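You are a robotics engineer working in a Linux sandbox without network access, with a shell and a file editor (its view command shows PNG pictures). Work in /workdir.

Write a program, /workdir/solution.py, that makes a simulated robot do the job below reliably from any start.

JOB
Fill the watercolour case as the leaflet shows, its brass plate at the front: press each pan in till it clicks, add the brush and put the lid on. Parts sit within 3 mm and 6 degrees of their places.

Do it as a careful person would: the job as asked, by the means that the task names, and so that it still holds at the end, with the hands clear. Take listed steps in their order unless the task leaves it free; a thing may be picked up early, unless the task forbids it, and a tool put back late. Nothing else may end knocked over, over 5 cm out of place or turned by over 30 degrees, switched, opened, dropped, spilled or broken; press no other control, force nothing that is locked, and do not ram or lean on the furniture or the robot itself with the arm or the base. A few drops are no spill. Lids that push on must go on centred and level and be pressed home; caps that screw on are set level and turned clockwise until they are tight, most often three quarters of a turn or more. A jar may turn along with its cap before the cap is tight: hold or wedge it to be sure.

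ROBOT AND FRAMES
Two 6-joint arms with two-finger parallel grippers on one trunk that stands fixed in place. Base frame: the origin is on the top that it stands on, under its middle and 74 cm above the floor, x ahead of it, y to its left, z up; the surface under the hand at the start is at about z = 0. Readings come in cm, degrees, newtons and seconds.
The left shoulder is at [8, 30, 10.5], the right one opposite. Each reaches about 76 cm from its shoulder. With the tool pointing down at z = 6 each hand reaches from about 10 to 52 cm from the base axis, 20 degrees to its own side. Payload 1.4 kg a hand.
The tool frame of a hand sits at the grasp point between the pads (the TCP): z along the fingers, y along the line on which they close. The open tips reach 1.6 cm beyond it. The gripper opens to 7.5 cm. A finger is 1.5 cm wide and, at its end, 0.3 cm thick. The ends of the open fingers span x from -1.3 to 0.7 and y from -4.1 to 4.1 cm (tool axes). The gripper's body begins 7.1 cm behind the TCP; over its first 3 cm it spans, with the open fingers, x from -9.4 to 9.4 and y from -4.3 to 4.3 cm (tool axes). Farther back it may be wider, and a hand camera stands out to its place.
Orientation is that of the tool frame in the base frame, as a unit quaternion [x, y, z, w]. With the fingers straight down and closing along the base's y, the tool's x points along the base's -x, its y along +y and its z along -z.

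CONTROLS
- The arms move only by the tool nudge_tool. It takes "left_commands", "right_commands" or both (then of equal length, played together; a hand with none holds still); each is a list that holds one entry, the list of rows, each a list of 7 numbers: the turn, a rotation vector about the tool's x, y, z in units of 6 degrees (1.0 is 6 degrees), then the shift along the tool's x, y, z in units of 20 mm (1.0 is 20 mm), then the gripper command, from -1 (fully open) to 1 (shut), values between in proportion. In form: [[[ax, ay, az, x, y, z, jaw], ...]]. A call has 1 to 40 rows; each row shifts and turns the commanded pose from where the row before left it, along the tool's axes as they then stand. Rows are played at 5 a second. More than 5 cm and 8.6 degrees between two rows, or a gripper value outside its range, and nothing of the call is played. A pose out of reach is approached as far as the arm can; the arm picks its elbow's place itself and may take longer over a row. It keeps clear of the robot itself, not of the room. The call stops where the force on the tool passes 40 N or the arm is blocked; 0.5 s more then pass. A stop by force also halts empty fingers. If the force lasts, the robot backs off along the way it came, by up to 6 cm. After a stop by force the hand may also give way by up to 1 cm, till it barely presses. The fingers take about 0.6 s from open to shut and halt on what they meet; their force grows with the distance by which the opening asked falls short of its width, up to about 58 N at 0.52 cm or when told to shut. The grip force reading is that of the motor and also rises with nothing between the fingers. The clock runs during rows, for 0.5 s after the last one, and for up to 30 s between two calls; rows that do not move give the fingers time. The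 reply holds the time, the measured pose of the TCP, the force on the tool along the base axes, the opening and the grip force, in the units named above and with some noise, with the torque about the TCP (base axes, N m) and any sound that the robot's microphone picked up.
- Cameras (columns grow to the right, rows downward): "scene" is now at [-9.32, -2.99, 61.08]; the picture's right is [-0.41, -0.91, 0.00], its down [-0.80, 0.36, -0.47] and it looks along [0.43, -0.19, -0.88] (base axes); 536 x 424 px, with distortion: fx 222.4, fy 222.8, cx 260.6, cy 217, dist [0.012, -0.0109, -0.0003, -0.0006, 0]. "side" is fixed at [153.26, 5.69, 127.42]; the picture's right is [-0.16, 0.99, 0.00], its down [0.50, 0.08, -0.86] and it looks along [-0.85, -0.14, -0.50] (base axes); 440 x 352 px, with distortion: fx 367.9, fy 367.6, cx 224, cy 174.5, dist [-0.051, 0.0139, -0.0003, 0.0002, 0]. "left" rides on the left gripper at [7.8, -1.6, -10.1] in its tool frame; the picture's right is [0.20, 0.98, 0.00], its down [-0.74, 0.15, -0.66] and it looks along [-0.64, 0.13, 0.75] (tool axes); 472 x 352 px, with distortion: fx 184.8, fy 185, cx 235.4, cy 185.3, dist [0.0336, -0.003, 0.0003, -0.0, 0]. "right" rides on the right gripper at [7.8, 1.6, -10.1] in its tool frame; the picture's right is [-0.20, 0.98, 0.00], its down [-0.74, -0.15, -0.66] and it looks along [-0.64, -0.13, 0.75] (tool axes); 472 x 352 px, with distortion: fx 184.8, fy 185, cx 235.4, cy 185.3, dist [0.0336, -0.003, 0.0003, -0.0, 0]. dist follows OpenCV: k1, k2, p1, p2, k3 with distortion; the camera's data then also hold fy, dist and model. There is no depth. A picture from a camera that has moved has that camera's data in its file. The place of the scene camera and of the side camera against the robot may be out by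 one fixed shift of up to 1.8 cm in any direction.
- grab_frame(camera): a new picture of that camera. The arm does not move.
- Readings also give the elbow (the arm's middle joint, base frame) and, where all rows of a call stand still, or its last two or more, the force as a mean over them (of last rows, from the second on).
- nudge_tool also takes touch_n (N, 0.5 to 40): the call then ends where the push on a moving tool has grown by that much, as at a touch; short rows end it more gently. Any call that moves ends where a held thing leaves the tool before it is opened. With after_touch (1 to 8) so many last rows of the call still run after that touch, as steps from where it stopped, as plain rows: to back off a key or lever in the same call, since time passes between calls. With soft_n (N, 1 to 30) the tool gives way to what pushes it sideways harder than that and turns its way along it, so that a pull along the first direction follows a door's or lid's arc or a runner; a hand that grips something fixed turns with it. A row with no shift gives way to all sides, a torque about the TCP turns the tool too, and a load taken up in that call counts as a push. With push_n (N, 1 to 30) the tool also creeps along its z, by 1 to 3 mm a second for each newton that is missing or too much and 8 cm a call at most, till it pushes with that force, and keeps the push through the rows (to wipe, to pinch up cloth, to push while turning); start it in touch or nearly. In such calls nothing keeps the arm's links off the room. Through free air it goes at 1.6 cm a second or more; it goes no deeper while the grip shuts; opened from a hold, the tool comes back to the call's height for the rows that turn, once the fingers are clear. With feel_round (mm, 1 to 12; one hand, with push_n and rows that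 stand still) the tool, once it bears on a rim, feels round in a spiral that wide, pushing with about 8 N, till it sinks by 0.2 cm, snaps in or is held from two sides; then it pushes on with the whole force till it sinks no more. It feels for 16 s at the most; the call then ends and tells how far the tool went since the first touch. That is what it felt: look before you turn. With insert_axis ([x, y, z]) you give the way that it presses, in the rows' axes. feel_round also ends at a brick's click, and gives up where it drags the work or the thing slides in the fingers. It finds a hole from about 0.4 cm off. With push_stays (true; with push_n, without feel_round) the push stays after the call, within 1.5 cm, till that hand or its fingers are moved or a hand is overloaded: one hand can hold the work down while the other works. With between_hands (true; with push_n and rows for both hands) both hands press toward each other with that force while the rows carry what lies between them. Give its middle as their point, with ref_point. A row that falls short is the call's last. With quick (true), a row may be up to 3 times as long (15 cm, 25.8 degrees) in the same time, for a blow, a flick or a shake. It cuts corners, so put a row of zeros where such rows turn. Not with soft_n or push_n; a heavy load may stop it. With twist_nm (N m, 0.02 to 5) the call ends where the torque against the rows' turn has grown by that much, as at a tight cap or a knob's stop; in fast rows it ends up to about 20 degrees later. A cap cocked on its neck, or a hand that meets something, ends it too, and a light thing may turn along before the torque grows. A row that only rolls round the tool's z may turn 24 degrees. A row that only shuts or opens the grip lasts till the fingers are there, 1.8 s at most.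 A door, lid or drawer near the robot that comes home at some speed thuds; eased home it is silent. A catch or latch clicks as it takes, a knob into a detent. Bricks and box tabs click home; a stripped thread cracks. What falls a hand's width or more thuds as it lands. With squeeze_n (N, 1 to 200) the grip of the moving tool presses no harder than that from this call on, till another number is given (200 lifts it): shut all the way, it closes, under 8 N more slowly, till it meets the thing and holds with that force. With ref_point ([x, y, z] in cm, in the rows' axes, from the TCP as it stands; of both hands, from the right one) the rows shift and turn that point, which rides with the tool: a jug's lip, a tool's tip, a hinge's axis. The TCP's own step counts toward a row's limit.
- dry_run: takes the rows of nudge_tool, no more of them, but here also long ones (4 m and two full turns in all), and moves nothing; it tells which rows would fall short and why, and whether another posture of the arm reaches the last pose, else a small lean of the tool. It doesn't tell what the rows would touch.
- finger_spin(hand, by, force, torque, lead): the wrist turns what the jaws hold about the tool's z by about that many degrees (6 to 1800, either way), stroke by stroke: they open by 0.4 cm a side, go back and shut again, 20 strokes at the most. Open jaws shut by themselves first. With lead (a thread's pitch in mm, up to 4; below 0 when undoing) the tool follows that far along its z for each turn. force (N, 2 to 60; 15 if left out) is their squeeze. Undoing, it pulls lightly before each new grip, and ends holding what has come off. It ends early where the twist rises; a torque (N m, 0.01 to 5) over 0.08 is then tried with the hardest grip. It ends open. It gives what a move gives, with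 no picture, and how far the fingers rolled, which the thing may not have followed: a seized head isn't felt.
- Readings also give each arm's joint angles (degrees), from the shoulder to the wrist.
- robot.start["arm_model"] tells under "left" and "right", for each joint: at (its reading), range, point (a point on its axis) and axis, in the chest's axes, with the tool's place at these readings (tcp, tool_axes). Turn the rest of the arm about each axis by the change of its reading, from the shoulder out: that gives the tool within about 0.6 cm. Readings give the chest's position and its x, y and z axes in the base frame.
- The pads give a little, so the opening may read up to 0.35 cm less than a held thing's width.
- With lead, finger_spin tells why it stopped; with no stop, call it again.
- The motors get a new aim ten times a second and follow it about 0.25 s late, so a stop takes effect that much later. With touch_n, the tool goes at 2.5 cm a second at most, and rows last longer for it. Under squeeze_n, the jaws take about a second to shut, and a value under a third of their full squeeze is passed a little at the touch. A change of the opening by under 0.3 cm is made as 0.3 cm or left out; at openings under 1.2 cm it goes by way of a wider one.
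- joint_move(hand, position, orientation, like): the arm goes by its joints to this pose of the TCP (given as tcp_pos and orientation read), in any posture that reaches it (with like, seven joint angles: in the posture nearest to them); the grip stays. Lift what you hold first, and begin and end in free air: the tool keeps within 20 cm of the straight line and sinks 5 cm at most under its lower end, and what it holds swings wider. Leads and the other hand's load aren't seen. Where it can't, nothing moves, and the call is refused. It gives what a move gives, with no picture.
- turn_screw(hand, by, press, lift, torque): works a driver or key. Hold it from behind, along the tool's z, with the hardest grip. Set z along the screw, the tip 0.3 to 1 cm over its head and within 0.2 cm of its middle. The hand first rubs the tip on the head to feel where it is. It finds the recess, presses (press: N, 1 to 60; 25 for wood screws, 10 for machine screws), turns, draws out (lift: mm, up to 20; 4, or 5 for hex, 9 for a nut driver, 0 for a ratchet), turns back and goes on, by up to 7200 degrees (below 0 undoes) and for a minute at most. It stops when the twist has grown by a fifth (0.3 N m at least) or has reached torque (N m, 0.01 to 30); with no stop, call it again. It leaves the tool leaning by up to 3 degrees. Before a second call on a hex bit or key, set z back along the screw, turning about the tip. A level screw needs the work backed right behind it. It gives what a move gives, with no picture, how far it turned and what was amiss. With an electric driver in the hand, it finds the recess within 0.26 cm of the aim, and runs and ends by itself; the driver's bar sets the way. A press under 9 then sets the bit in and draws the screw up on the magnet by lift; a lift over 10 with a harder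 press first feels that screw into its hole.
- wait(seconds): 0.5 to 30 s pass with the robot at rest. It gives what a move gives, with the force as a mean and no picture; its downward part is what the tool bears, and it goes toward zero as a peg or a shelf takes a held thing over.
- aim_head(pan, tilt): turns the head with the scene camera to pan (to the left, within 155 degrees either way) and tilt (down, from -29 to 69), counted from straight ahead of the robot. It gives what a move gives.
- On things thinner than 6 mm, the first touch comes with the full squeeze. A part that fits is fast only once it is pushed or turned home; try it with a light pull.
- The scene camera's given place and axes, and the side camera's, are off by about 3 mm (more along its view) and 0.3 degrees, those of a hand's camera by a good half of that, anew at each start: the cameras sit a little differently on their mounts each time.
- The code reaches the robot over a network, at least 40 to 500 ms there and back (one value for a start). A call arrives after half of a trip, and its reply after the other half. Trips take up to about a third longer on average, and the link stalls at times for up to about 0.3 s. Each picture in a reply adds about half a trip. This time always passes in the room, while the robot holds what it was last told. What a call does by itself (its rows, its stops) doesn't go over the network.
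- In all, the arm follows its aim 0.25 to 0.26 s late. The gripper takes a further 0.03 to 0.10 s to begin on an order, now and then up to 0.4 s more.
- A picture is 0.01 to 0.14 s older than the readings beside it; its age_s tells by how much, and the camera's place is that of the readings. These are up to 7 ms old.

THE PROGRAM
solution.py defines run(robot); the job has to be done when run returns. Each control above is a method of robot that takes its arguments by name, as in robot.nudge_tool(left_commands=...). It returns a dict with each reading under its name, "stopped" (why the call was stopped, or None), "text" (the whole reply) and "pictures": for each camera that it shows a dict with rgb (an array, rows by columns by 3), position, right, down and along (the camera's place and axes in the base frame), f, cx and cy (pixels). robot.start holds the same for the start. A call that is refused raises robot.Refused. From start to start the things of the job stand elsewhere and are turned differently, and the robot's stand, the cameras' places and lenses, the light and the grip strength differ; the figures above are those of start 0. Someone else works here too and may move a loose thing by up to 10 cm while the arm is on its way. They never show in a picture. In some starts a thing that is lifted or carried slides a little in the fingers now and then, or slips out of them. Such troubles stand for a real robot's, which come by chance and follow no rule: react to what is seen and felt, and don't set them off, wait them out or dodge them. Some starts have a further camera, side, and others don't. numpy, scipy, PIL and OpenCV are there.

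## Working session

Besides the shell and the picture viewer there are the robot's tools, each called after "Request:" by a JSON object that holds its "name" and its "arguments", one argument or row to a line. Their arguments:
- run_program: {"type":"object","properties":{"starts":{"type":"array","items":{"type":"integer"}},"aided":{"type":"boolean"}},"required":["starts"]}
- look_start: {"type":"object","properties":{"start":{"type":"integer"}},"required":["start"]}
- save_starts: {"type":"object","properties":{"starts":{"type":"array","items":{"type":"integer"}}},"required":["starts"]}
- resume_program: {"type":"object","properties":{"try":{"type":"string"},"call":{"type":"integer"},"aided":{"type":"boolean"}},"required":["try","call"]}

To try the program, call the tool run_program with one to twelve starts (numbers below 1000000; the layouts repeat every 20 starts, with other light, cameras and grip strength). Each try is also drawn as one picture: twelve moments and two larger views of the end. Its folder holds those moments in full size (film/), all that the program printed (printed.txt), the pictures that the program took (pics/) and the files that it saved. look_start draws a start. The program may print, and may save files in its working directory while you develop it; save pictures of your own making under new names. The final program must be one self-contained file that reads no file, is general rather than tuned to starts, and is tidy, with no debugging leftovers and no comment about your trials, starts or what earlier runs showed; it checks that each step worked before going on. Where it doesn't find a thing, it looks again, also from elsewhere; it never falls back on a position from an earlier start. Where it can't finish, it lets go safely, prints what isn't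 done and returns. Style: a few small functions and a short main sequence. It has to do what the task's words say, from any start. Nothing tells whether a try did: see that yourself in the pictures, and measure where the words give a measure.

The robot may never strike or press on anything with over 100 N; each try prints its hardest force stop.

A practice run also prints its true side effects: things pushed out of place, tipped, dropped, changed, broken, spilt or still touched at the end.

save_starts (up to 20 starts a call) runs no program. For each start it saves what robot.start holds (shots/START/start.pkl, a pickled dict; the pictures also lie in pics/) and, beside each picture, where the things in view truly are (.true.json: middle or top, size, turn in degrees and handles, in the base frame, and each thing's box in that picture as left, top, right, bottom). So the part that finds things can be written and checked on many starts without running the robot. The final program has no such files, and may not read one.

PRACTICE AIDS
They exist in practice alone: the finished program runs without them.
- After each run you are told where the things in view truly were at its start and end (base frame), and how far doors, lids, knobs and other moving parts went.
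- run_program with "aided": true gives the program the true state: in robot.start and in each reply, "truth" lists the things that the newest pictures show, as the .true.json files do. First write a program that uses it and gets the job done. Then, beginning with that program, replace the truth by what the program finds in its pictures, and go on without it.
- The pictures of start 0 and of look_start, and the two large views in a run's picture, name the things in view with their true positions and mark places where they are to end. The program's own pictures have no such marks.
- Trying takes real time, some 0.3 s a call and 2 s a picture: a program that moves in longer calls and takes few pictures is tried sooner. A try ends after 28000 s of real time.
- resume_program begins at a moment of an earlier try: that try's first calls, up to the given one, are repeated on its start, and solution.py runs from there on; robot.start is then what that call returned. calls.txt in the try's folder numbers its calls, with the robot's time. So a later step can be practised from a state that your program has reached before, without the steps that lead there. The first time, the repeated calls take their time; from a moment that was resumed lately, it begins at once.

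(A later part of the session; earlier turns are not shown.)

```bash
cd /workdir && cat src/b_vis.py src/b_w_find.py
```

```text
# ---------------------------------------------------------------- fitting models to pictures

EDGES = np.array([(i, j) for i, j in itertools.combinations(range(8), 2) if i ^ j in (1, 2, 4)])
FACES = np.array([[0, 1, 2], [4, 5, 6], [0, 1, 4], [2, 3, 6], [0, 2, 4], [1, 3, 5]])  # the top comes last
SHADES = np.array([.62, .62, .62, .62, .62, 1])
SHADED = WOOD, BEECH, STEEL, DULL, DARK, LACQUER, HAIR   # the sides of a pan look no darker than its top
CONTRAST = np.float32([[2, -2, 0], [0, -1.5, 1.5], [1 / 3, 1 / 3, 1 / 3]]).T / 130


def camera_pose(data):
    axes = np.array([data["right"], data["down"], data["along"]]).T
    return pose(data["position"], Rotation.from_matrix(axes).as_matrix())


def sample(image, pixels):
    pixels = pixels.astype(np.float32)
    return cv2.remap(image, pixels[..., 0], pixels[..., 1], cv2.INTER_LINEAR)


def tones(rgb):
    """Redness, yellowness and brightness, on a log scale."""
    return np.log(np.asarray(rgb, float) + 20) @ np.array([[1, -1, 0], [0, 1, -1], [1 / 3] * 3]).T


def alike(rgb, colour):
    wanted = tones(colour)
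    spread = .06 + .16 * norm(wanted[:2])
    return np.exp(-np.square((tones(rgb) - wanted) / [spread, spread, .3]).sum(-1) / 2)


class Picture:
    """An undistorted picture with its colours balanced on the wooden top, and its camera's pose."""

    def __init__(self, data):
        self.lens = np.array([[data["f"], 0, data["cx"]], [0, data.get("fy", data["f"]), data["cy"]], [0, 0, 1.0]])
        distortion = np.array(data.get("dist", np.zeros(5)), float)
        self.rgb = cv2.undistort(np.float32(data["rgb"]), self.lens, distortion)
        for _ in range(3):
            coarse = self.rgb[::4, ::4].reshape(-1, 3)
            wooden = alike(coarse, TABLE)
            self.rgb *= TABLE / np.median(coarse[wooden >= np.quantile(wooden, .75)], axis=0)
        inside = cv2.undistort(np.ones(self.rgb.shape[:2], np.uint8), self.lens, distortion)
        self.clear = cv2.erode(inside, np.ones((9, 9)), borderValue=0)
        self.place = camera_pose(data)
        self.in_the_way = []

    def project(self, points):
        seen = apply(inv(self.place), points) @ self.lens.T
        return seen[..., :2] / np.maximum(seen[..., 2:], .1)

    def rays(self, pixels):
        return np.dstack([pixels, np.ones(pixels.shape[:2])]) @ (self.place[:3, :3] @ inv(self.lens)).T

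    def hide(self, solids, margin):
        """Leaves the pixels that the solids cover out of all fits."""
        covered = np.zeros_like(self.clear)
        for corners, _ in solids:
            cv2.fillConvexPoly(covered, cv2.convexHull(np.int32(self.project(corners).round())), 1)
        self.clear[cv2.dilate(covered, np.ones((2 * margin + 1,) * 2)) > 0] = 0

    def render(self, solids, pixels):
        """Depth and colour that the solids would show at these pixels."""
        rays = self.rays(pixels).reshape(-1, 3).astype(np.float32)
        u, v = pixels.reshape(-1, 2).T.copy()
        depth, colours = np.full(len(rays), 1e3), np.full((len(rays), 3), TABLE, np.float32)
        for corners, colour in solids:
            outline = self.project(corners)
            low, high = outline.min(0), outline.max(0)
            near = np.flatnonzero((u > low[0]) & (u < high[0]) & (v > low[1]) & (v < high[1]))
            a, b, c = corners[FACES.T]
            normals = np.cross(b - a, c - a)
            normals *= np.sign(((a - corners.mean(0)) * normals).sum(1))[:, None]
            slopes = normals @ rays[near].T + 1e-12
            meets = ((a - self.place[:3, 3]) * normals).sum(1)[:, None] / slopes
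            entries = np.where(slopes < 0, meets, 0)
            entry = entries.max(0)
            hit = (entry < np.where(slopes > 0, meets, 1e3).min(0)) & (entry < depth[near])
            depth[near[hit]] = entry[hit]
            colours[near[hit]] = SHADES[entries[:, hit].argmax(0), None] * colour if colour in SHADED else colour
        return depth.reshape(pixels.shape[:2]), colours.reshape(*pixels.shape[:2], 3)

    def mismatch(self, solids):
        """How unlike the picture is to these solids on the bare top."""
        pixels = np.dstack(np.meshgrid(*(np.arange(2., size, 4) for size in self.clear.shape[::-1])))
        difference = (self.render(solids, pixels)[1] - sample(self.rgb, pixels)) @ CONTRAST
        return np.sum(np.minimum(norm(difference, axis=2), 1) * sample(self.clear, pixels))


def edge_points(solids, spacing):
    ends = np.concatenate([corners[EDGES] for corners, _ in solids])
    spans = ends[:, 1] - ends[:, 0]
    counts = (norm(spans, axis=1) / spacing).astype(int)
    which = np.repeat(np.arange(len(ends)), counts)
    share = (np.concatenate([np.arange(count) for count in counts]) + .5) / counts[which]
    return ends[which, 0] + share[:, None] * spans[which], spans[which]


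def match_edges(picture, solids, around, reach, spacing):
    """For points on the visible edges: how well the picture matches at each half pixel across the edge."""
    points, spans = edge_points(solids, spacing)
    pixels = picture.project(points)
    along = picture.project(points + .01 * spans) - pixels
    along /= norm(along, axis=1, keepdims=True) + 1e-9
    across = along[:, ::-1] * [1, -1]
    scene = solids + around + picture.in_the_way

    def strip(keep, steps):
        return pixels[keep, None] + np.asarray(steps)[:, None] * across[keep, None]

    keep = np.flatnonzero(sample(picture.clear, pixels[None])[0])
    if len(keep):
        depth, colours = picture.render(scene, strip(keep, [-.1, .1]))
        visible = depth.min(1) > apply(inv(picture.place), points[keep])[:, 2] - .1
        keep = keep[visible & (norm((colours[:, 0] - colours[:, 1]) @ CONTRAST, axis=1) > .25)]
    if len(keep) < 12:
        return None
    window = np.hanning(21)[1:-1]
    model = ndimage.gaussian_filter1d(picture.render(scene, strip(keep, np.arange(-4.75, 5, .5)))[1], 2, axis=1)
    model = np.diff(model @ CONTRAST, axis=1) * window[:, None]
    line = strip(keep, np.arange(-4.75 - reach, 5 + reach, .5))
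    seen = sum(sample(picture.rgb, line + k * along[keep, None]) for k in (-1, 0, 1)) @ CONTRAST / 3
    seen = np.lib.stride_tricks.sliding_window_view(np.diff(seen, axis=1), len(window), axis=1)
    size = norm(model, axis=(1, 2))[:, None] + 1e-6
    response = np.einsum("nsck,nkc->ns", seen, model) / size
    likeness = response / (np.sqrt(np.einsum("nsck,k->ns", seen ** 2, window)) + .15 * size)
    return points[keep], across[keep], response, likeness


def nearest_peaks(response, likeness, expected, width):
    """Where each edge point is seen, near where it is expected, and with what weight."""
    steps = (np.arange(1, response.shape[1] - 1) - (response.shape[1] - 1) / 2) / 2
    before, here, after = response[:, :-2], response[:, 1:-1], response[:, 2:]
    merit = (here > before) * (here >= after) * np.clip(likeness[:, 1:-1] - .2, 0, 1)
    best = np.arange(len(here)), (merit * np.exp(-((steps - expected[:, None]) / width) ** 2 / 4.5)).argmax(1)
    found = steps[best[1]] + np.clip((before - after)[best] / np.minimum((before - 2 * here + after)[best], -1e-9), -1, 1) / 4
    return found, merit[best] / (1 + ((found - expected) / width) ** 2) ** 2


def fit(picture, guess, solids, play, off=.6, around=()):
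    """The pose at which the solids match the picture, and the share of their edges that then do.

    play says how far the guess may be out: three turns and three shifts, in the thing's own axes.
    The edges are sought up to off cm from where the guess puts them.
    """
    scale = picture.lens[0, 0] / norm(guess[:3, 3] - picture.place[:3, 3])
    spacing = np.clip(np.ptp(np.vstack([corners for corners, _ in solids])) / 8, 1.6, 3) / scale
    change, prior, share = np.zeros(6), np.diag(1 / np.square(play)), 0
    for reach in (int(np.clip(off * scale, 5, 20)), 4, 3):
        start, current = change, guess @ twist(change)
        matched = match_edges(picture, placed(current, solids), list(around), reach, spacing)
        if matched is None:
            return current, 0
        points, across, response, likeness = matched
        own, pixels = apply(inv(current), points), picture.project(points)

        def moved(trial):
            return ((picture.project(apply(guess @ twist(trial), own)) - pixels) * across).sum(1)

        slopes = np.stack([moved(start + step) * 1e3 for step in np.eye(6) * 1e-3], 1)
        expected = np.zeros(len(points))
        if reach > 4:   # first slide the thing level to where most edges match
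            slides = np.mgrid[-1.4:1.4:37j, -1.4:1.4:37j].reshape(2, -1).T @ (inv(level(guess)) @ guess)[:2, :3]
            shifts = off * slides @ slopes[:, 3:].T
            columns = np.clip(np.rint(2 * (shifts + reach)).astype(int), -1, 4 * reach + 1)
            merits = np.pad(np.maximum(likeness, 0), ((0, 0), (0, 1)))
            expected = shifts[merits[np.arange(len(points)), columns].sum(1).argmax()]
        for width in (4, 3, 2, 1.5, 1) if reach > 4 else (1.5, 1, .8, .8):
            found, weight = nearest_peaks(response, likeness, expected, width)
            change = change + np.linalg.solve(slopes.T @ (slopes * weight[:, None]) + prior,
                                              slopes.T @ (weight * (found - moved(change))) - prior @ change)
            expected = moved(change)
        share = np.mean(weight > .15)
    return guess @ twist(change), share


# ---------------------------------------------------------------- finding things

CELL = 1 / 3   # of the views from above in which things are looked for
TOPPLED = 90, -90, 180   # how a pan that fell may be rolled about its length


def patches(picture, colour, shape, centre, radius):
    """Where a level rectangle (length, width, border, height) of this colour may be: (score, pose), best first."""
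    length, width, border, height = shape
    span = np.arange(-round(length / 2 / CELL) - 12, round(length / 2 / CELL) + 13) * CELL
    steps = np.arange(-radius + span[0], radius + span[-1], CELL)
    grid = np.dstack(np.meshgrid(centre[0] + steps, centre[1] + steps, height))
    pixels = picture.project(grid)
    valid = np.float64(sample(picture.clear, pixels))
    found = alike(sample(picture.rgb, pixels), colour) * valid
    yaws, scores = np.arange(0, 180, min(10, 100 / length)), []
    for yaw in yaws:
        own = abs(apply(turn("Z", -yaw), np.dstack(np.meshgrid(span, span, 0))))
        inside = np.minimum(length / 2 - own[..., 0], width / 2 - own[..., 1])
        inside = np.minimum(inside, border - inside)
        means = [cv2.filter2D(found, -1, mask / mask.sum()) / np.maximum(cv2.filter2D(valid, -1, mask / mask.sum()), .6)
                 for mask in (np.clip(inside / CELL + .5, 0, 1), (inside < -.4) & (inside > -1.4))]
        scores.append(means[0] - means[1])
    best = np.max(scores, 0) * (norm(grid[..., :2] - centre[:2], axis=2) < radius)
    peaks = np.argwhere((best > .12) & (best == ndimage.maximum_filter(best, 9)))
    return sorted(((best[i, j], flat(*grid[i, j], yaws[np.argmax([score[i, j] for score in scores])])) for i, j in peaks),
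                  key=lambda patch: -patch[0])


def best(fits, least):
    where, share = max(fits, key=lambda found: found[1], default=(None, 0))
    return where if share > least else None


def best_fit(picture, guesses, solids, play, off, least):
    return best([fit(picture, guess, solids, play, off) for guess in guesses], least)


def brass_first(picture, case):
    """The case's pose, turned round if the yellower of its two long walls is at the back."""
    strip = np.dstack(np.meshgrid(np.linspace(-2, 2, 9), [-8.3, -8.6], WALL))
    turned = [case, case @ turn("Z", 180)]
    pixels = [picture.project(apply(where, strip)) for where in turned]
    front, back = (np.median(tones(sample(picture.rgb, p)) @ [-1, 1, 0] * sample(picture.clear, p)) for p in pixels)
    return turned[int(back > front)] if max(front, back) > .1 else None


def find_case(picture, near, radius, solids):
    rings, play = patches(picture, WOOD, (25.4, 18, 1.4, 3), near, radius)[:3], (2, 2, 4, 2, 2, 1)
    guesses = [where @ flat(0, 0, -3, yaw) for _, where in rings for yaw in (0, 180)]
    case = best_fit(picture, guesses, solids, play, 2, .25)
    case = None if case is None else brass_first(picture, case)
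    return None if case is None else best_fit(picture, [case], solids, play, .6, .45)


def find_lid(picture, near, radius):
    guesses = [where @ flat(0, 0, -3.2, yaw) for height in (BOARD, WALL)
               for _, where in patches(picture, BEECH, (2.8, 2.8, 9, height + 3.2), near, radius)[:2] for yaw in range(0, 180, 12)]
    lid = best_fit(picture, guesses, lid_model(), (2, 2, 6, 1, 1, 1), 1.5, .25)
    return None if lid is None else best_fit(picture, [lid], lid_model(), (2, 2, 2, 1, 1, 1), .6, .45)


def find_brush(picture, near, radius):
    guesses = [where @ turn("Z", yaw) @ shift(x) for _, where in patches(picture, LACQUER, (14, 1, 9, RESTS), near, radius)[:2]
               for yaw in (0, 180) for x in (-1.5, .5, 2.5, 4.5)]
    return best_fit(picture, guesses, brush_model(), (.1, 2, 4, 1.5, 1, .6), 1.5, .45)


def pan_guesses(picture, near, radius, colour, least, roll=0):
    """Where a pan may be by its colour alone, the likeliest place first. Upside down, every pan looks white."""
    paint, width = PAINTS["white" if roll == 180 else colour], 1.5 if abs(roll) == 90 else 2.7
    found = patches(picture, paint, (4.1, width, 9, BOARD + PAN_HEIGHT + .5 * bool(roll)), near, radius)
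    return [where @ inv(PAN_MIDDLE) @ turn("ZY", (90, roll)) @ inv(PAN_MIDDLE) for score, where in found[:5] if score > least]


def fit_pan(picture, pan, colour, around):
    if not toppled(pan):
        return fit(picture, pan, pan_model(colour), (4, 4, 6, 1, 1, .8), 1.1, around)
    for off in (1.1, .6):
        pan, share = fit(picture, pan, pan_model(colour, True), (4, 10, 8, 1, 1, 1), off, around)
    return pan, share
```

```bash
cd /workdir && cat src/c_arm.py
```

```text
# ---------------------------------------------------------------- the arms

UPPER_ARM, FOREARM, WRIST, TOOL = 26.4, (-6.0, 24.5), 7.4, (4.4, 0, 16.63)
LOWEST = np.array([-140, -60, 40, -80, -80, -115])   # an elbow stretched farther than this moves poorly
HIGHEST = np.array([140, 110, 165, 84, 80, 115])
FRICTION = np.array([.22, .55, .48, .36, .32, .34])   # by how much each joint trails its command
TIP = 1.6          # the fingertips lie this far beyond the TCP
FULL_GAP = 7.5
CARRY = 8.0        # at this height of the TCP, a held thing clears everything


def grip(x=0, y=0, z=0, yaw=0, lean=0):
    """The tool's pose with its fingertips at this point. At yaw 0 the camera is toward -x; a negative lean lowers it."""
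    return flat(x, y, z, yaw) @ turn("Y", 180 + lean) @ shift(z=-TIP)


def lean_of(tool):
    return 180 - tilt_of(tool)


def body_height(tool):
    return apply(tool, [(x, y, -7.1) for x in both(9.4) for y in both(4.3)])[:, 2].min()


def clears(tool):
    """Whether the gripper's body stays higher than the walls of the case."""
    return body_height(tool) > WALL + .4


def too_low_by(tool):
    """How far the tool has to rise before it may travel."""
    return max(CARRY - tool[2, 3], CARRY - 2 - body_height(tool), 0)


class Linkage:
    """The geometry of one arm."""

    def __init__(self, hand):
        self.base = np.array([6.0, 30.0 if hand == "left" else -30.0, 10.5])

    def links(self, q):
        """The frames of the upper arm, the forearm and the tool."""
        upper = pose(self.base) @ turn("Z", q[0]) @ shift(2) @ turn("Y", q[1])
        fore = upper @ shift(z=UPPER_ARM) @ turn("Y", q[2])
        wrist = fore @ shift(FOREARM[0], 0, FOREARM[1]) @ turn("Y", q[3]) @ shift(z=WRIST)
        return upper, fore, wrist @ turn("XZ", q[4:]) @ pose(TOOL)

    def forward(self, q):
        return self.links(q)[2]

    def polar(self, tool):
        """Bearing, radius and height of the wrist, then the tool's pitch, swing and roll."""
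        x, y, z = apply(tool, -np.array(TOOL)) - self.base
        bearing = np.degrees(np.arctan2(y, x))
        pitch, swing, roll = Rotation.from_matrix((turn("Z", -bearing) @ tool)[:3, :3]).as_euler("YXZ", degrees=True)
        return np.array([bearing, np.hypot(x, y), z, pitch % 360, swing, roll])

    def joints(self, tool):
        bearing, r, z, pitch, swing, roll = self.polar(tool)
        r, z = r - 2 - WRIST * np.sin(np.radians(pitch)), z - WRIST * np.cos(np.radians(pitch))
        a, b = UPPER_ARM, np.hypot(*FOREARM)
        bend = np.arccos(np.clip((r * r + z * z - a * a - b * b) / (2 * a * b), -1, 1))
        shoulder = np.degrees(np.arctan2(r, z) - np.arctan2(b * np.sin(bend), a + b * np.cos(bend)))
        elbow = np.degrees(bend - np.arctan2(*FOREARM))
        return np.array([bearing, shoulder, elbow, pitch - shoulder - elbow, swing, roll])

    def path(self, start, end, step):
        """Poses from start to end that swing round the arm's base."""
        a, b = self.polar(start), self.polar(end)

        def between(t):
            p = a + (b - a) * t
            tool = pose(self.base) @ turn("Z", p[0]) @ shift(p[1], 0, p[2]) @ turn("YXZ", p[3:]) @ pose(TOOL)
            return shift(z=start[2, 3] + (end[2, 3] - start[2, 3]) * t - tool[2, 3]) @ tool

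        parts = np.array([untwist(inv(between(t)) @ between(t + 1 / 8)) for t in np.arange(8) / 8])
        count = int(np.ceil(8 * max(norm(parts[:, :3], axis=1).max() / 7, norm(parts[:, 3:], axis=1).max() / step, .1)))
        return [between(t) for t in np.linspace(0, 1, count + 1)[1:]]

    def solids(self, tool):
        upper, fore, tool = self.links(self.joints(tool))
        return (placed(upper, [block(both(5), both(5), (-5, 31), DARK)])
                + placed(fore, [block((-10, 4), both(5), (-4, 32), DARK)])
                + placed(tool, [block(both(9.4), both(5), (-24, -7), DARK), block((-4, 2), both(5.5), (-7, 2), DARK)])
                + placed(pose(self.base), [block(both(5), both(11), (-11, -9), DARK), block(both(5), both(5), (-9, 0), DARK)]))


class Arm(Linkage):
    """One arm with its hand and camera. Poses given to it are true ones: it allows for the offsets of its joints."""

    def __init__(self, robot, hand):
        super().__init__(hand)
        self.robot, self.hand = robot, hand
        self.note(robot.start)
        self.aim = self.home = self.reading   # aim is the commanded pose
        self.gap = FULL_GAP
        self.clicked = self.popped = False    # whether a pan was heard going home, or coming loose
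        self.held = self.taken_at = None      # what it holds, in the tool frame, and the tool's pose when it took it
        self.caution = 0                      # added to all margins of reach
        self.mount = self.given_mount = inv(self.reading) @ camera_pose(robot.start["pictures"][hand])
        self.offsets = np.zeros(6)
        slopes = self.slopes(lambda tool: tool[:3, 3])
        self.doubt = inv(np.eye(6) / 2 ** 2 + slopes.T @ slopes / .4 ** 2)

    def note(self, reply):
        rotation = Rotation.from_quat(reply[self.hand + "_orientation"]).as_matrix()
        self.reading, self.width = pose(reply[self.hand + "_tcp_pos"], rotation), reply[self.hand + "_finger_gap"]
        self.force = reply[self.hand + "_contact_force"][2]

    def tool(self):
        return self.forward(self.joints(self.reading) + self.offsets)

    def slack(self, tool):
        """About how many cm this pose is from the joints' limits, and from where fingers or camera meet a base."""
        q, foot, other_foot = self.joints(tool) - self.offsets, pose(self.base), pose(self.base * [1, -1, 1])
        return min(*(q - LOWEST) / [2, 2, 5, 2, 2, 2], *(HIGHEST - q) / 2, apart(tool, foot) - 14.5,
                   apart(tool @ self.mount, foot) - 10, apart(tool, other_foot) - 24)

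    def reaches(self, tool, margin):
        return self.slack(tool) > margin + self.caution

    def eased(self, tool):
        """The pose, leant outward or drawn outward as little as brings it within reach."""
        outward = flat(*tool[:3, 3], self.polar(tool)[0])
        near = apart(tool, pose(self.base)) < 25
        for amount in range(0, 45, 2):
            eased = outward @ (shift(amount / 4) if near else turn("Y", -amount)) @ inv(outward) @ tool
            if self.slack(eased) > 0:
                return eased
        return tool

    def play(self, aims, **options):
        """Sends the commanded pose through the given ones, a row each."""
        rows = []
        for aim in aims:
            change = untwist(inv(self.aim) @ aim)
            parts = 1 + int(max(norm(change[:3]) / 8.5, norm(change[3:]) / 4.9))
            rows += [[*(change / parts / [6, 6, 6, 2, 2, 2]).tolist(), 1 - 2 * self.gap / FULL_GAP]] * parts
            self.aim = self.aim @ np.linalg.matrix_power(twist(change / parts), parts)
        for first in range(0, len(rows), 40):
            self.send(rows[first:first + 40], options)

    def send(self, rows, options):
        try:
            reply = self.robot.nudge_tool(**{self.hand + "_commands": [rows]}, **options)
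        except self.robot.Refused as refusal:
            self.aim = self.reading
            raise Trouble(refusal)
        self.note(reply)
        self.clicked |= "heard: snap" in reply["text"]
        if "heard: pop" in reply["text"]:
            self.clicked, self.popped = False, True
        slipped = self.held is not None and (self.width < .3 or "left the tool" in reply["text"])
        short = "out of reach" in reply["text"] and apart(self.aim, self.reading) > 2
        if slipped:
            self.held = None
        if short:
            self.caution = min(self.caution + .7, 2)
        if reply["stopped"] or slipped or short:
            self.aim = self.reading
            raise Trouble(reply["stopped"] or f"the {self.hand} hand " + ("lost its hold" if slipped else "fell short"))

    def move(self, *targets, step=1.5, free=True):
        """Goes through the targets, leading each joint by its friction. free says that the hand meets nothing."""
        poses = [self.reading]
        for target in targets:
            poses += self.path(poses[-1], self.forward(self.joints(target) - self.offsets), step)
        start = q = self.joints(poses[0])
        lead, aims = np.clip(self.joints(self.aim) - q, -FRICTION, FRICTION), []
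        for goal in map(self.joints, poses[1:]):
            moving = abs(goal - q) > .06
            lead, q = np.where(moving, np.sign(goal - q) * FRICTION, lead), np.where(moving, goal, q)
            aims.append(self.forward(q + lead))
        self.play(aims + aims[-1:] * 2 * free)
        if free:   # where the joints stopped otherwise than friction explains, weight or drift has shifted the aim
            q = self.joints(self.reading)
            lag = self.joints(self.aim) - q
            excess = lag - np.where(abs(q - start) > .12, lead, np.clip(lag, -FRICTION, FRICTION))
            self.aim = self.forward(q + lag - excess + .5 * np.clip(excess, -.4, .4))

    def settle(self, target, tolerance):
        """Goes to the target and takes out what the soft joints leave over; tolerance is along the tool's axes."""
        for tries_left in range(6, -1, -1):
            miss = untwist(inv(target) @ self.tool())
            touching = tries_left < 6 and self.force > 8
            if touching or not tries_left or norm(miss[3:] / tolerance) < 1 and norm(miss[:3]) < 1.5:
                break
            self.move(target, step=1)
        if norm(miss[3:]) > .8:
            raise Trouble(f"the {self.hand} hand did not get to its place")

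    def raised(self, tool):
        return self.eased(shift(z=too_low_by(tool)) @ tool)

    def rise(self):
        """After it has leant on something, the hand may need more than one move to get up."""
        for _ in range(4):
            now = self.tool()
            if too_low_by(now) > 1:
                self.move(self.eased(shift(z=min(2, too_low_by(now) - .8)) @ now), self.raised(now))

    def travel(self, target):
        """Goes up, across and down to the target."""
        self.rise()
        self.move(self.raised(target), self.eased(target), step=3.5)

    def rest(self):
        if apart(self.tool(), self.home) > 3:
            self.travel(self.home)

    def press(self, target, force):
        """Leans on what is under the hand until it clicks or bears this force, and eases off."""
        for depth in (2.2, 3.4, 4.6):
            if not self.clicked and self.force < force:
                self.move(shift(z=-depth) @ target, step=1, free=False)
        self.move(self.tool(), free=False)

    def take(self, thing, hold, width, squeeze=50):
        """Grips a thing of this width; hold is the tool's pose in the thing's frame."""
        self.settle(thing @ hold, (.3, .3, .13))
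        self.gap, self.taken_at, self.clicked = 0, self.tool(), False
        self.play([self.aim], squeeze_n=squeeze)
        if abs(self.width - width) > .45:
            raise Trouble("the fingers did not close on it")
        left_over = [0, 1, 0, 1, 0, 1]   # the pads square the thing up and centre it
        self.held = inv(hold @ twist(untwist(inv(thing @ hold) @ self.tool()) * left_over))

    def release(self, opening=1.1):
        """Opens the fingers by so much, and lifts them clear."""
        self.held, self.gap = None, min(self.width + opening, FULL_GAP)
        self.play([self.aim])
        self.rise()

    def set_down(self, target):
        self.travel(shift(z=2.5) @ target)
        self.move(shift(z=-.15) @ target, step=.6, free=False)
        self.release()

    def slopes(self, measure):
        """How a measure of the tool's pose changes with each joint."""
        q = self.joints(self.reading) + self.offsets
        return np.stack([measure(self.forward(q + step)) - measure(self.forward(q - step)) for step in np.eye(6) / 2], 1)

    def learn(self, seen, height, spread):
        """Adjusts the offsets so that a thing seen at this pose stands level at its height; gives its pose anew."""
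        relative = inv(self.tool()) @ seen

        def miss(tool):
            thing = tool @ relative
            return np.r_[np.degrees(thing[:2, 2]), thing[2, 3] - height]

        slopes = self.slopes(miss)
        self.doubt += np.eye(6) * .1 ** 2
        gain = self.doubt @ slopes.T @ inv(slopes @ self.doubt @ slopes.T + np.diag(np.square(spread)))
        self.offsets = self.offsets - gain @ miss(self.tool())
        self.doubt -= gain @ slopes @ self.doubt
        return self.tool() @ relative

    def calibrate(self, data):
        """Finds where the camera truly sits, from the fingertips in its picture."""
        picture, fingers = Picture(data), finger_model(self.width)
        picture.place = self.mount
        picture.clear[205:] = 0
        where, share = fit(picture, np.eye(4), fingers[:2], (.1, .1, .1, .25, .25, .25), around=fingers[2:])
        if share > .6:
            self.mount = inv(where) @ self.mount

    def look(self):
        picture = Picture(self.robot.grab_frame(camera=self.hand)["pictures"][self.hand])
        self.reading = picture.place @ inv(self.given_mount)
        picture.place = self.tool() @ self.mount
        picture.clear[250:] = 0   # the gripper's body
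        picture.in_the_way = placed(self.tool(), finger_model(self.width))
        picture.hide(picture.in_the_way, 2)
        return picture
```

```bash
cd /workdir && head -c 29000 src/d_job.py
```

```text
# ---------------------------------------------------------------- keeping track of the things

WORKPLACE = np.array([28.0, -15.0])   # the middle of the area in which the search begins
CASE_HALF, PAN_HALF = np.array([12.5, 8.8]), np.array([PAN_WIDTH, PAN_LENGTH]) / 2


def clearances(where, half, points):
    """How far each point is outside a level rectangle with these half sides."""
    own = abs(apply(inv(level(where)), points)[:, :2]) - half
    return norm(np.maximum(own, 0), axis=1) + np.minimum(own.max(1), 0)


def facing(thing, like):
    """Of the two poses of a thing that looks the same turned round, the one nearer to like."""
    return thing if thing[:3, 0] @ like[:3, 0] > 0 else thing @ turn("Z", 180)


class Bench:
    """The two arms and the last known poses of the things."""

    def __init__(self, robot):
        self.robot, self.left, self.right = robot, Arm(robot, "left"), Arm(robot, "right")
        self.right.home = self.right.eased(grip(26, -52, 9, -20))
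        self.head_error = np.zeros(3)
        self.case = self.lid = self.brush = None
        self.pans = {}       # the loose ones
        self.cells = []      # where pans lay at first, on their board
        self.seated = []
        self.mishaps = 0     # in the present step
        self.strays = []     # where a hand last let go of something in such a mishap

    def missing(self):
        return [colour for colour in PAINTS if colour not in self.seated]

    def overview(self):
        """Takes the arms aside and gives the head camera's picture."""
        self.left.rest()
        self.right.rest()
        picture = Picture(self.robot.grab_frame(camera="scene")["pictures"]["scene"])
        picture.place[:3, 3] -= self.head_error
        picture.hide(self.left.solids(self.left.reading) + self.right.solids(self.right.reading), 0)
        return picture

    def views(self, near):
        """Pictures from the right hand, from several spots round a place."""
        foot = self.right.base * [1, 1, 0]
        for x, y, roll in ((0, 0, 0), (0, 0, 70), (0, 0, -70), (-9, 0, 0), (9, 0, 0), (0, 10, 0), (0, -10, 0)):
            x, y = near + [x, y] - foot[:2]
            bearing, radius = np.clip(np.degrees(np.arctan2(y, x)), -65, 60), np.clip(np.hypot(x, y), 21, 40)
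            self.right.travel(pose(foot) @ turn("Z", bearing) @ grip(radius, 0, 10, -roll))
            yield self.right.look()

    def seek(self, name, find, places, pictures=()):
        """Looks for a thing round each of the places, first in the given pictures and then with the right hand."""
        for near in places:
            for picture in itertools.chain(pictures, self.views(near)):
                found = find(picture, near, 24)
                if found is not None:
                    return found
        raise Trouble(f"the {name} was not found")

    def case_solids(self):
        """The case as a background for other things."""
        return placed(self.case, case_model(self.seated, shaded=True))

    def find_case(self, picture, near, radius):
        return find_case(picture, near, radius, case_model(self.seated))

    def pan_fits(self, picture, guesses, colour):
        """The fits from these guesses that are not afloat, nor sunk in an empty pocket, nor where another pan is."""
        others = [(other @ PAN_MIDDLE)[:3, 3] for other in self.other_pans(colour)]
        for guess in guesses:
            pan, share = fit_pan(picture, guess, colour, self.case_solids())
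            middle, (low, high) = (pan @ PAN_MIDDLE)[:3, 3], (1.65, 6) if self.in_case(pan) else (.15, 3.4)
            if low < middle[2] < high and all(norm(middle - other) > 1.8 for other in others):
                yield pan, share

    def find_pan(self, picture, near, radius, colour):
        """In a hand's picture. A toppled pan is unlikely, and has to match much better than an upright one."""
        guesses = [guess for roll in (0, *TOPPLED) for guess in pan_guesses(picture, near, radius, colour, 0, roll)]
        return best([(pan, share - .3 * toppled(pan)) for pan, share in self.pan_fits(picture, guesses, colour)], .4)

    def sight_pan(self, picture, colour):
        """Finds a pan again in a hand's picture, about as it was last seen."""
        known = self.pans[colour]
        guesses = [guess for roll in (TOPPLED if toppled(known) else [0])
                   for guess in pan_guesses(picture, known[:2, 3], 4, colour, 0, roll)]
        fits = self.pan_fits(picture, [known] + guesses, colour)
        pan = best([(facing(pan, known), share) for pan, share in fits], .35)
        if pan is None or norm(untwist(inv(known) @ pan)[:3]) > 35:
            raise Trouble(f"the {colour} pan is not where it was")
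        return pan

    def survey(self):
        """Finds the case and the loose pans anew."""
        picture = self.overview()
        case = self.seek("case", self.find_case, [WORKPLACE if self.case is None else self.case[:2, 3]], [picture])
        self.case = flat(*case[:2, 3], 0, yaw_of(case))
        picture.hide(placed(case, case_model()), 1)
        if self.lid is not None:
            picture.hide(placed(self.lid, [block(both(13), both(9), (0, 1), DARK)]), 1)
        near = np.mean([cell[:2, 3] for cell in self.cells], 0) if self.cells else case[:2, 3] + [0, 28]
        self.pans = {colour: pan for colour in self.missing() for pan in pan_guesses(picture, near, 23, colour, .2)[:1]}
        return case

    def sight_case(self, picture, around=()):
        """Fits the case in the right hand's picture, and makes sure that the fit is not out by a pocket."""
        solids = case_model(self.seated)
        case, share = fit(picture, self.case, solids, (2, 2, 2, 1, 1, 1), 1.8, around)
        if share < .5 or np.argmin([picture.mismatch(placed(case @ shift(x), solids)) for x in (0, *both(PITCH))]):
            raise Trouble("the case is not where it was")
        return case

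    def true_up(self, picture):
        """Trues the right arm against the case, and keeps the head camera in step with it."""
        case = self.right.learn(self.sight_case(picture), 0, (.3, .3, .1))
        self.head_error[:2] += (self.case - case)[:2, 3] / 2
        self.case = case

    def align(self):
        """Finds the case with the right hand, and measures how far off the head camera sees it."""
        before, arm = self.survey(), self.right
        self.case = arm.learn(self.seek("case", self.find_case, [before[:2, 3]]), 0, (.3, .3, .1))
        arm.travel(grip(*self.case[:2, 3], 7, 80))
        by_hand = arm.learn(self.sight_case(arm.look()), 0, (.3, .3, .1))
        if apart(before, self.survey()) > .6:
            raise Trouble("the case was moved")
        self.case, self.head_error = by_hand, self.head_error + (before - by_hand)[:3, 3]

    def sight(self, arm, thing, solids, play, name):
        """Fits a thing that should be near this pose in a new picture from the hand."""
        thing, share = fit(arm.look(), thing, solids, play, .8, self.case_solids())
        if share < .35:
            raise Trouble(f"the {name} is not where it was")
        return thing

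    def sight_held(self, solids, play):
        """Fits what the right hand holds, and the case under it."""
        arm = self.right
        picture = arm.look()
        thing, share = fit(picture, arm.tool() @ arm.held, solids, play, .7, self.case_solids())
        if share > .4:
            arm.held = inv(arm.tool()) @ thing
        picture.hide(placed(arm.tool() @ arm.held, solids), 2)
        self.true_up(picture)

    def in_case(self, thing):
        return clearances(self.case, CASE_HALF, [thing[:3, 3]])[0] < 0

    def other_pans(self, colour):
        return [pan for other, pan in self.pans.items() if other != colour] + [self.case @ pocket(c) for c in self.seated]

    def room(self, points, colour):
        """How far these points are from the other pans and the case's walls, where those stand higher."""
        height = points[:, 2].min()
        rooms = [clearances(pan, PAN_HALF, points) for pan in self.other_pans(colour) if pan[2, 3] + PAN_HEIGHT > height]
        if height < WALL:
            rooms.append(abs(clearances(self.case, CASE_HALF - .4, points)) - .4)
        return np.min(rooms, initial=3)


def get_bearings(bench):
    """Trues the arms and the head camera against the case, and finds the lid, the brush and the pans."""
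    for arm in (bench.left, bench.right):
        arm.calibrate(bench.robot.start["pictures"][arm.hand])
    bench.align()
    bench.lid = bench.seek("lid", find_lid, [bench.case[:2, 3] - [0, 27]], [bench.overview()])
    bench.brush = bench.seek("brush", find_brush, [bench.lid[:2, 3] - [0, 10]])
    bench.survey()
    bench.cells = list(bench.pans.values())


# ---------------------------------------------------------------- the case

PAN_GRIP = 1.1   # how high above a pan's foot the fingertips take it, so that they stay clear of the steel plate
LEANS = (-6, -13, -20)


def brush_grip(bench, case, margin):
    """A grip that reaches both the brush and its place in the case, or None."""
    arm = bench.right
    holds = [grip(x, 0, -.5, yaw, lean) for lean in (0, 10, -10, 20, -20) for x in (0, 1.5) for yaw in (0, 180)]
    holds = [hold for hold in holds if arm.slack(bench.brush @ hold) > -2.5
             and all(arm.reaches(case @ shift(z=z) @ hold, margin) for z in (CRADLE, 6))]
    return max(holds, key=lambda hold: min(arm.slack(bench.brush @ hold), 1), default=None)


def workable(bench, case, margin):
    """Whether the brass plate is at the front and the right hand reaches all places in the case."""
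    places = [case @ pocket(colour) @ grip(0, 0, PAN_GRIP, 180, LEANS[1]) for colour in bench.missing()]
    return (abs(wrap(yaw_of(case) + 90)) < 30 and all(bench.right.reaches(place, margin) for place in places)
            and brush_grip(bench, case, margin) is not None)


def better_place(bench):
    """A workable pose for the case, near the present one and clear of the boards."""
    x, y = bench.case[:2, 3]
    pans = [pan[:3, 3] for pan in bench.cells + list(bench.pans.values())]
    rim = edge_points(placed(bench.lid, [block(*map(both, CASE_HALF), (0, .1), DARK)]), 1)[0]

    def cost(case):
        room = min(clearances(case, CASE_HALF, pans).min() - 3.5, clearances(case, CASE_HALF, rim).min() - 1.5)
        return apart(case, bench.case) + abs(yaw_of(case) + 90) / 10 + 10 * max(2 - room, 0)

    places = itertools.product(np.arange(24, max(x, 30) + 1), y + np.arange(-12, 13), [0], (-90, -80, -70))
    for case in sorted(itertools.starmap(flat, places), key=cost):
        if workable(bench, case, 2):
            return case
    raise Trouble("there is no room for the case")


def shift_case(bench, goal):
    """Takes the case by a wall and carries it to the goal, or as far toward it as the wrist turns."""
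    arm, start = bench.right, level(bench.case)
    way, angle = goal[:3, 3] - start[:3, 3], wrap(yaw_of(goal) - yaw_of(start))
    walls = [(0, -8.4, 0), (0, 8.4, 0), (12.1, 0, 90), (-12.1, 0, 90)]
    for part, (x, y, yaw), flip in itertools.product((1, .6, .3), walls, (0, 180)):
        hold = grip(x, y, PLATE + .4, yaw + flip)
        stations = [pose(way * t) @ start @ turn("Z", angle * t) for t in np.linspace(0, part, 7)]
        if all(arm.reaches(shift(z=2) @ station @ hold, 1.5) for station in stations):
            break
    else:
        raise Trouble("no wall of the case is within reach")
    arm.gap = 2.6
    for go, height in ((arm.travel, 4), (arm.move, 2.5)):
        go(shift(z=height) @ bench.case @ hold)
        bench.true_up(arm.look())
    arm.settle(shift(z=2.2) @ bench.case @ hold, .4)
    arm.take(bench.case, hold, .78, 200)
    arm.held = None   # after a mishap it is let go where it is
    arm.move(*[shift(z=2.5) @ station @ hold for station in stations], step=1, free=False)
    arm.move(stations[-1] @ hold, step=.7, free=False)
    arm.release(1.8)
    bench.case = stations[-1]


def ready_case(bench):
    """Looks at everything anew, and sets the case so that it can be worked on."""
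    if bench.mishaps in (3, 6):
        bench.align()
    bench.survey()
    for _ in range(4):
        if workable(bench, bench.case, .7):
            return
        shift_case(bench, better_place(bench))
        bench.survey()
    raise Trouble("the case could not be set straight")


def fit_in(bench, seat, solids, half, way, lift, play):
    """Dips a corner of the held thing into its seat in the case, draws it against the rim, levels it and presses.

    way says which corner, and lift how much higher the opposite sides are meanwhile. Tells whether it went in.
    """
    arm, corner, slopes = bench.right, shift(*way * half), way * np.degrees(lift / half / 2)

    def at(x, y, z, pitch=1, roll=1):
        tilt = corner @ turn("XY", [-roll * slopes[1], pitch * slopes[0]]) @ inv(corner)
        return bench.case @ seat @ shift(*way * [x, y], z) @ tilt @ inv(arm.held)

    for go, height in ((arm.travel, 3.8), (arm.move, 2.2)):
        go(at(0, -.35, height))
        bench.sight_held(solids, play)
    arm.settle(at(0, -.35, 2.1), .35)
    arm.settle(at(-.35, -.35, .9), (.17, .17, .3))
    for station in ((-.35, -.35, -.1), (.85, .7, -.35), (.85, .7, -.4, 1, -.3), (.65, .3, -.6, -.3, -.2)):
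        arm.move(at(*station), step=.5, free=False)
    inside = (inv(bench.case @ seat) @ arm.tool() @ arm.held)[2, 3] < .4
    arm.press(at(0, 0, 0, 0, 0), 23 if inside else 10)
    return inside or arm.clicked


# ---------------------------------------------------------------- the pans

def pan_width(hold):
    return PAN_LENGTH if abs(hold[1, 1]) > .7 else PAN_WIDTH


def pan_room(bench, colour, pan):
    return bench.room(apply(pan, [(x, y, 0) for x in both(PAN_HALF[0]) for y in both(PAN_HALF[1])] + [(0, 0, 0)]), colour)


def finger_room(bench, colour, pan, hold):
    tips = [(x, side * (pan_width(hold) / 2 + .9), TIP) for x in (-.8, 0, .7) for side in (-1, 1)]
    return bench.room(apply(pan @ hold, tips), colour)


def pan_grips(bench, arm, colour, pan, yaws=(0, 180), leans=LEANS, margin=1.5, room=.35):
    """The grips that reach a pan and leave room for the fingers; yaws 0 and 180 take it by its ends."""
    holds = [grip(0, 0, PAN_GRIP, yaw, lean) for lean in leans for yaw in yaws]
    if arm is bench.right and apart(pan, bench.left.home) < 18:
        return []
    return [hold for hold in holds
            if clears(pan @ hold) and arm.reaches(pan @ hold, margin) and finger_room(bench, colour, pan, hold) > room]


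def pan_options(bench, colour, room):
    """All ways in which either arm can take a pan, as (arm, hold), the easiest first."""
    pan = bench.pans[colour]
    yaws, leans = ((0, 180), range(-175, 180, 5)) if toppled(pan) else ((90, 270, 0, 180), LEANS + (8,))

    def strain(option):
        arm, hold = option
        return (abs(arm.joints(pan @ hold)[5]) / 60 + (lean_of(hold) / 20) ** 2
                - min(finger_room(bench, colour, pan, hold), 1) - 2 * min(arm.slack(pan @ hold), 2))

    return sorted(((arm, hold) for arm in (bench.left, bench.right)
                   for hold in pan_grips(bench, arm, colour, pan, yaws, leans, -2, room)), key=strain)


def approach_pan(bench, arm, colour, hold, gap):
    """Brings the fingers to just over a pan, and gives its pose."""
    pan = bench.pans[colour]
    (bench.left if arm is bench.right else bench.right).rest()
    arm.gap, bench.strays = gap, [pan[:2, 3]]
    arm.travel(shift(z=3.8) @ pan @ hold)
    pan = bench.sight_pan(arm.look(), colour)
    if tilt_of(pan) < 9 and any(apart(pan, cell) < 2 for cell in bench.cells):
        pan = level(arm.learn(pan, BOARD, (2, 2, .2)))
    for height in (2.4, 1.4):
        arm.move(shift(z=height) @ settled(pan) @ hold)
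        pan = bench.sight(arm, settled(pan), pan_model(colour, toppled(pan)), (.7, .7, 4, .6, .6, .3), f"{colour} pan")
    arm.settle(shift(z=1.3) @ settled(pan) @ hold, (.35, .35, .6))
    return settled(pan)


def take_pan(bench, arm, colour, hold):
    """Picks a pan up, and gives the pose that it had."""
    pan = approach_pan(bench, arm, colour, hold, pan_width(hold) + 1.4)
    arm.take(pan, hold, pan_width(hold) - .1)
    return pan


def drag_pan(bench, arm, colour, hold):
    """Draws a pan that leaves the fingers no room into the open, with the fingertips on its top."""
    pan = approach_pan(bench, arm, colour, hold, 2)
    ways = [pose(apply(turn("Z", yaw), (2, 0, 0))) for yaw in range(0, 360, 30)]
    way = max(ways, key=lambda way: pan_room(bench, colour, way @ pan))
    arm.move(shift(z=.1) @ pan @ hold, way @ shift(z=.1) @ pan @ hold, step=.5, free=False)
    arm.rise()


def righted(hold):
    """The grip in which to let go of a pan: upright, or else turned so far that it tips over onto its next face."""
    if lean_of(hold) < 30:
        return hold
    tips = shift(z=.7 if lean_of(hold) < 110 else 2.7) @ hold @ shift(z=TIP)
    leant = (tips @ turn("Y", angle) @ shift(z=-TIP) for angle in sorted(range(-180, 180, 2), key=abs))
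    return next(tool for tool in leant if clears(shift(z=BOARD) @ tool))


def free_cell(bench, arm, colour, hold):
    """A free place on the board that this arm reaches, and from which the right hand can take the pan by its ends."""
    spots = [flat(*cell[:2, 3], BOARD, yaw) for cell in bench.cells for yaw in (90, -90)]
    spots = [spot for spot in spots if pan_room(bench, colour, spot) > 1 and not bench.in_case(spot)
             and arm.reaches(spot @ hold, 1) and pan_grips(bench, bench.right, colour, spot)]
    return min(spots, key=lambda spot: apart(spot, bench.case) / 3 - pan_room(bench, colour, spot), default=None)


def bring_pan_near(bench, colour):
    """Moves a pan that the right hand cannot take by its ends to where it can."""
    for arm, hold in pan_options(bench, colour, .35):
        spot = free_cell(bench, arm, colour, righted(hold))
        if spot is not None:
            error = (take_pan(bench, arm, colour, hold) - bench.pans[colour])[:3, 3] * [1, 1, 0]
            bench.strays = [spot[:2, 3]]
            return arm.set_down(pose(error * (norm(error) < 2.5)) @ spot @ righted(hold))
    for arm, hold in pan_options(bench, colour, -1)[:1]:
        return drag_pan(bench, arm, colour, hold)
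    raise Trouble(f"the {colour} pan is out of reach")


def locate_pan(bench, colour):
    """The head camera's find stands, unless a mishap casts doubt on it; then the hand looks."""
    pan = bench.pans.get(colour)
    doubtful = bench.mishaps and bench.strays
    if pan is None or doubtful and (bench.mishaps % 2 == 0 or norm(pan[:2, 3] - bench.strays[0]) > 12):
        places = bench.strays + [(bench.case if pan is None else pan)[:2, 3]]
        pan = bench.pans[colour] = settled(bench.seek(f"{colour} pan", partial(bench.find_pan, colour=colour), places))
    return pan


def pick_pan(bench, colour):
    """Gets a pan into the right hand, by its ends."""
    for _ in range(4):
        ready_case(bench)
        holds = pan_grips(bench, bench.right, colour, locate_pan(bench, colour))
        if holds:
            return take_pan(bench, bench.right, colour, holds[0])
        bring_pan_near(bench, colour)
    raise Trouble(f"the {colour} pan could not be brought within reach")


def press_with_fingertips(bench, colour):
    """For a pan that slides in the grip before it clicks."""
    arm, hold = bench.right, pocket(colour) @ grip(0, 0, PAN_HEIGHT, 180, LEANS[1])
    arm.travel(shift(z=2.5) @ bench.case @ hold)
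    bench.true_up(arm.look())
    arm.gap = 2.2
    arm.settle(shift(z=1.2) @ bench.case @ hold, .3)
    arm.move(bench.case @ hold, step=1, free=False)
    arm.press(bench.case @ hold, 26)
    arm.rise()


def insert_pan(bench, colour):
    arm, seat = bench.right, pocket(colour)
    pick_pan(bench, colour)
    arm.held = facing(arm.held, inv(grip(yaw=180)))
    swivel = .3 if colour == "white" else 8   # the white pan shows too few edges to tell how it has turned in the grip
    for side in (1, -1):
        way = np.array([-np.sign(seat[0, 3]), side * (-1) ** bench.mishaps])
        if fit_in(bench, seat, pan_model(colour), PAN_HALF, way, .4, (.3, swivel, .3, .6, .05, .4)):
            break
    bench.strays = [arm.tool()[:2, 3]]
    arm.release()


def add_pan(bench, colour):
    """The click tells that a pan is home."""
    for step in (insert_pan, press_with_fingertips):
        if not bench.right.clicked:
            step(bench, colour)
    if not bench.right.clicked:
        raise Trouble(f"the {colour} pan did not click")
    bench.seated.append(colour)
    bench.right.clicked = False


def view_case(bench):
    """A picture of the whole case from its front, and the case's pose in it."""
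    bench.right.travel(bench.case @ grip(0, -2, 6.5, 90))
    picture = bench.right.look()
    return picture, bench.sight_case(picture)


def in_pocket(bench, picture, case, colour):
    around = placed(case, case_model([other for other in bench.seated if other != colour]))
    return fit(picture, case @ pocket(colour), pan_model(colour)[1:], (.5, .5, 1, .05, .05, .05), .1, around)[1] > .3


def review_pans(bench):
    """After a pop: presses the pans that lie in their pockets again, and counts the others as loose."""
    if bench.left.popped or bench.right.popped:
        ready_case(bench)
        picture, case = view_case(bench)
        bench.seated = [colour for colour in bench.seated if in_pocket(bench, picture, case, colour)]
        for colour in bench.seated:
            press_with_fingertips(bench, colour)
            bench.right.clicked = False
        bench.left.popped = bench.right.popped = False


def next_pan(bench):
    """The leaflet adds three pans in each step. Those that the right hand can take at once leave room for the others."""
    def order(colour):
        pan = bench.pans.get(colour, bench.case)
        return list(PAINTS).index(colour) // 3, not pan_grips(bench, bench.right, colour, pan), apart(pan, pose(bench.right.base))

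    return min(bench.missing(), key=order)


# ---------------------------------------------------------------- the brush and the lid

BRUSH_SEAT = shift(z=CRADLE)


def take_brush(bench):
    arm, solids = bench.right, brush_model()
    bench.brush = brush = bench.seek("brush", find_brush, bench.strays + [bench.brush[:2, 3]])
    hold = brush_grip(bench, bench.case, 0)
    if hold is None:
        raise Trouble("the brush is out of reach")
    arm.gap = 2 if bench.in_case(brush) else 3
    arm.travel(shift(z=4.5) @ level(brush) @ hold @ shift(3))   # from here both ends show
    brush = bench.sight(arm, brush, solids, (.1, 2, 2, 1, .6, .6), "brush")
    arm.move(shift(z=1.8) @ level(brush) @ hold)
    brush = bench.sight(arm, brush, solids, (.1, .3, 2, .03, .5, .03), "brush")
    arm.settle(shift(z=1.4) @ level(brush) @ hold, (.4, .13, .4))
    arm.take(brush, inv(brush) @ level(brush) @ hold, 1.0, 25)


def brush_offset(bench):
    """Checks from the side that the brush lies in its cradles, and tells how far it is off along them."""
    picture, case = view_case(bench)
    around = placed(case, case_model(bench.seated))
    bench.brush, share = fit(picture, case @ BRUSH_SEAT, brush_model(), (.1, 2, 3, 1, .5, .5), 1, around)
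    miss = untwist(inv(case @ BRUSH_SEAT) @ bench.brush)
    if share < .5 or norm(miss[:3]) > 3 or abs(miss[4]) > .25 or miss[5] > .45:
        raise Trouble("the brush is not in its cradles")
    return miss[3]


def slide_brush(bench, laid, offset):
    """Takes the brush again where the hand laid it, and slides it to the middle."""
    arm = bench.right
    arm.gap = 2
    arm.travel(shift(z=2) @ laid)
    arm.settle(shift(z=1.2) @ laid, (.4, .15, .4))
    arm.take(bench.brush, inv(bench.brush) @ laid, 1.0, 25)
    arm.settle(pose(-offset * bench.case[:3, 0]) @ shift(z=.1) @ arm.tool(), (.05, .25, .25))


def add_brush(bench):
    """Lays the brush in its cradles, with the bristles to the right."""
    arm = bench.right

    def at(height):
        return shift(z=height) @ bench.case @ BRUSH_SEAT @ inv(arm.held)

    ready_case(bench)
    take_brush(bench)
    for go, height in ((arm.travel, 3.2), (arm.move, 1.6)):
        go(at(height))
        bench.sight_held(brush_model(), (.1, 1, .5, .03, .05, .03))
    arm.settle(at(1.2), (.2, .15, .3))
    arm.settle(at(.25), (.1, .3, .25))
    arm.move(at(-.1), step=.3, free=False)
    laid, bench.strays = arm.tool(), [arm.tool()[:2, 3]]
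    for tolerance in (.1, .12, .15, .18):
        arm.release(.6)
        offset = brush_offset(bench)
        if abs(offset) < tolerance:
            return
        slide_brush(bench, laid, offset)
    raise Trouble("the brush is not centred")


def take_lid(bench):
    """Takes the lid by its knob, and gives the seat in the case that suits this grip."""
    arm = bench.right
    bench.lid = lid = bench.seek("lid", find_lid, bench.strays + [bench.lid[:2, 3]])
    options = [(grip(z=1.3, yaw=yaw), shift(z=WALL - LIP) @ turn("Z", flip)) for yaw in range(0, 360, 15) for flip in (0, 180)]

    def strain(option):
        tools = [place @ option[0] for place in (lid, bench.case @ option[1])]
        return max(abs(arm.joints(tool)[5]) + 180 * (not arm.reaches(tool, 1)) for tool in tools)

    hold, seat = min(options, key=strain)
    arm.gap = 5
    for go, height in ((arm.travel, 4.5), (arm.move, 2.7)):
        go(shift(z=height) @ lid @ hold)
        lid = bench.sight(arm, lid, lid_model(), (2, 2, 2, 1, 1, 1), "lid")
    arm.take(lid, hold, 2.85)
    arm.move(shift(z=5) @ arm.tool())
    return seat


def lid_is_home(bench, seat):
    """Whether the lid is centred with none of its corners on the rim; looks from another side if it does not show well."""
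    arm, solids = bench.right, lid_model()
    outline = [(x, y, 0) for x in both(CASE_HALF[0]) for y in both(CASE_HALF[1])]
    for yaw in (30, 90, 150):
        arm.travel(bench.case @ grip(z=10.7, yaw=yaw))
        picture = arm.look()
        with suppress(Trouble):
            case = bench.sight_case(picture, placed(bench.case @ seat, solids))
            lid, share = fit(picture, case @ seat, solids, (2, 2, 2, .5, .5, .5), .8, placed(case, case_model(bench.seated)))
            if share > .45:
                return apply(inv(case @ seat) @ lid, outline)[:, 2].max() < .38 and apart(lid, case) < .3
    return False


def add_lid(bench):
    arm = bench.right
    if bench.strays:   # the lid may lie on the case, which then must not be carried
        bench.survey()
    else:
        ready_case(bench)
    seat = take_lid(bench)
    fit_in(bench, seat, lid_model(), CASE_HALF - .85, np.array([1, 1]) * (-1) ** bench.mishaps, .6, (2, 2, 2, .2, .2, .2))
    bench.strays = [arm.tool()[:2, 3]]
    arm.release(2)
    arm.move(shift(z=4) @ arm.tool())
    if not lid_is_home(bench, seat):
        raise Trouble("the lid is not home")


# ---------------------------------------------------------------- the job

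def let_go(bench):
    """After a mishap: puts back what a hand still holds, and opens it."""
    for arm in (bench.left, bench.right):
        if arm.gap == 0:
            with suppress(Trouble):
                if arm.held is not None:
                    arm.set_down(arm.taken_at)
            with suppress(Trouble):
                arm.release(1.2 if arm.gap == 0 else 0)
            bench.strays = [arm.tool()[:2, 3]]


def attempt(step, bench, *colour):
    """Does a step, and begins it afresh after a mishap."""
    bench.mishaps, bench.strays = 0, []
    while True:
        try:
            return step(bench, *colour)
        except Trouble as trouble:
            print(f"Mishap: {trouble}.")
            let_go(bench)
            bench.mishaps += 1
            if bench.mishaps == 8:
                raise


def add_pans(bench):
    for _ in range(len(PAINTS) + 4):
        attempt(add_pan, bench, next_pan(bench))
        attempt(review_pans, bench)
        if not bench.missing():
            return
    raise Trouble("pans keep coming loose")


def run(robot):
    bench, parts_left = Bench(robot), ["the brush", "the lid"]
    try:
        attempt(get_bearings, bench)
        add_pans(bench)
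        attempt(add_brush, bench)
        parts_left.remove("the brush")
        attempt(add_lid, bench)
        print("Done: the pans are clicked in, the brush is in and the lid is on.")
    except Trouble as trouble:
        parts_left = [f"the {colour} pan" for colour in bench.missing()] + parts_left
        print(f"Not done: {', '.join(parts_left)}, because {trouble}.")
    for arm in (bench.left, bench.right):
        with suppress(Trouble):
            arm.rest()
```

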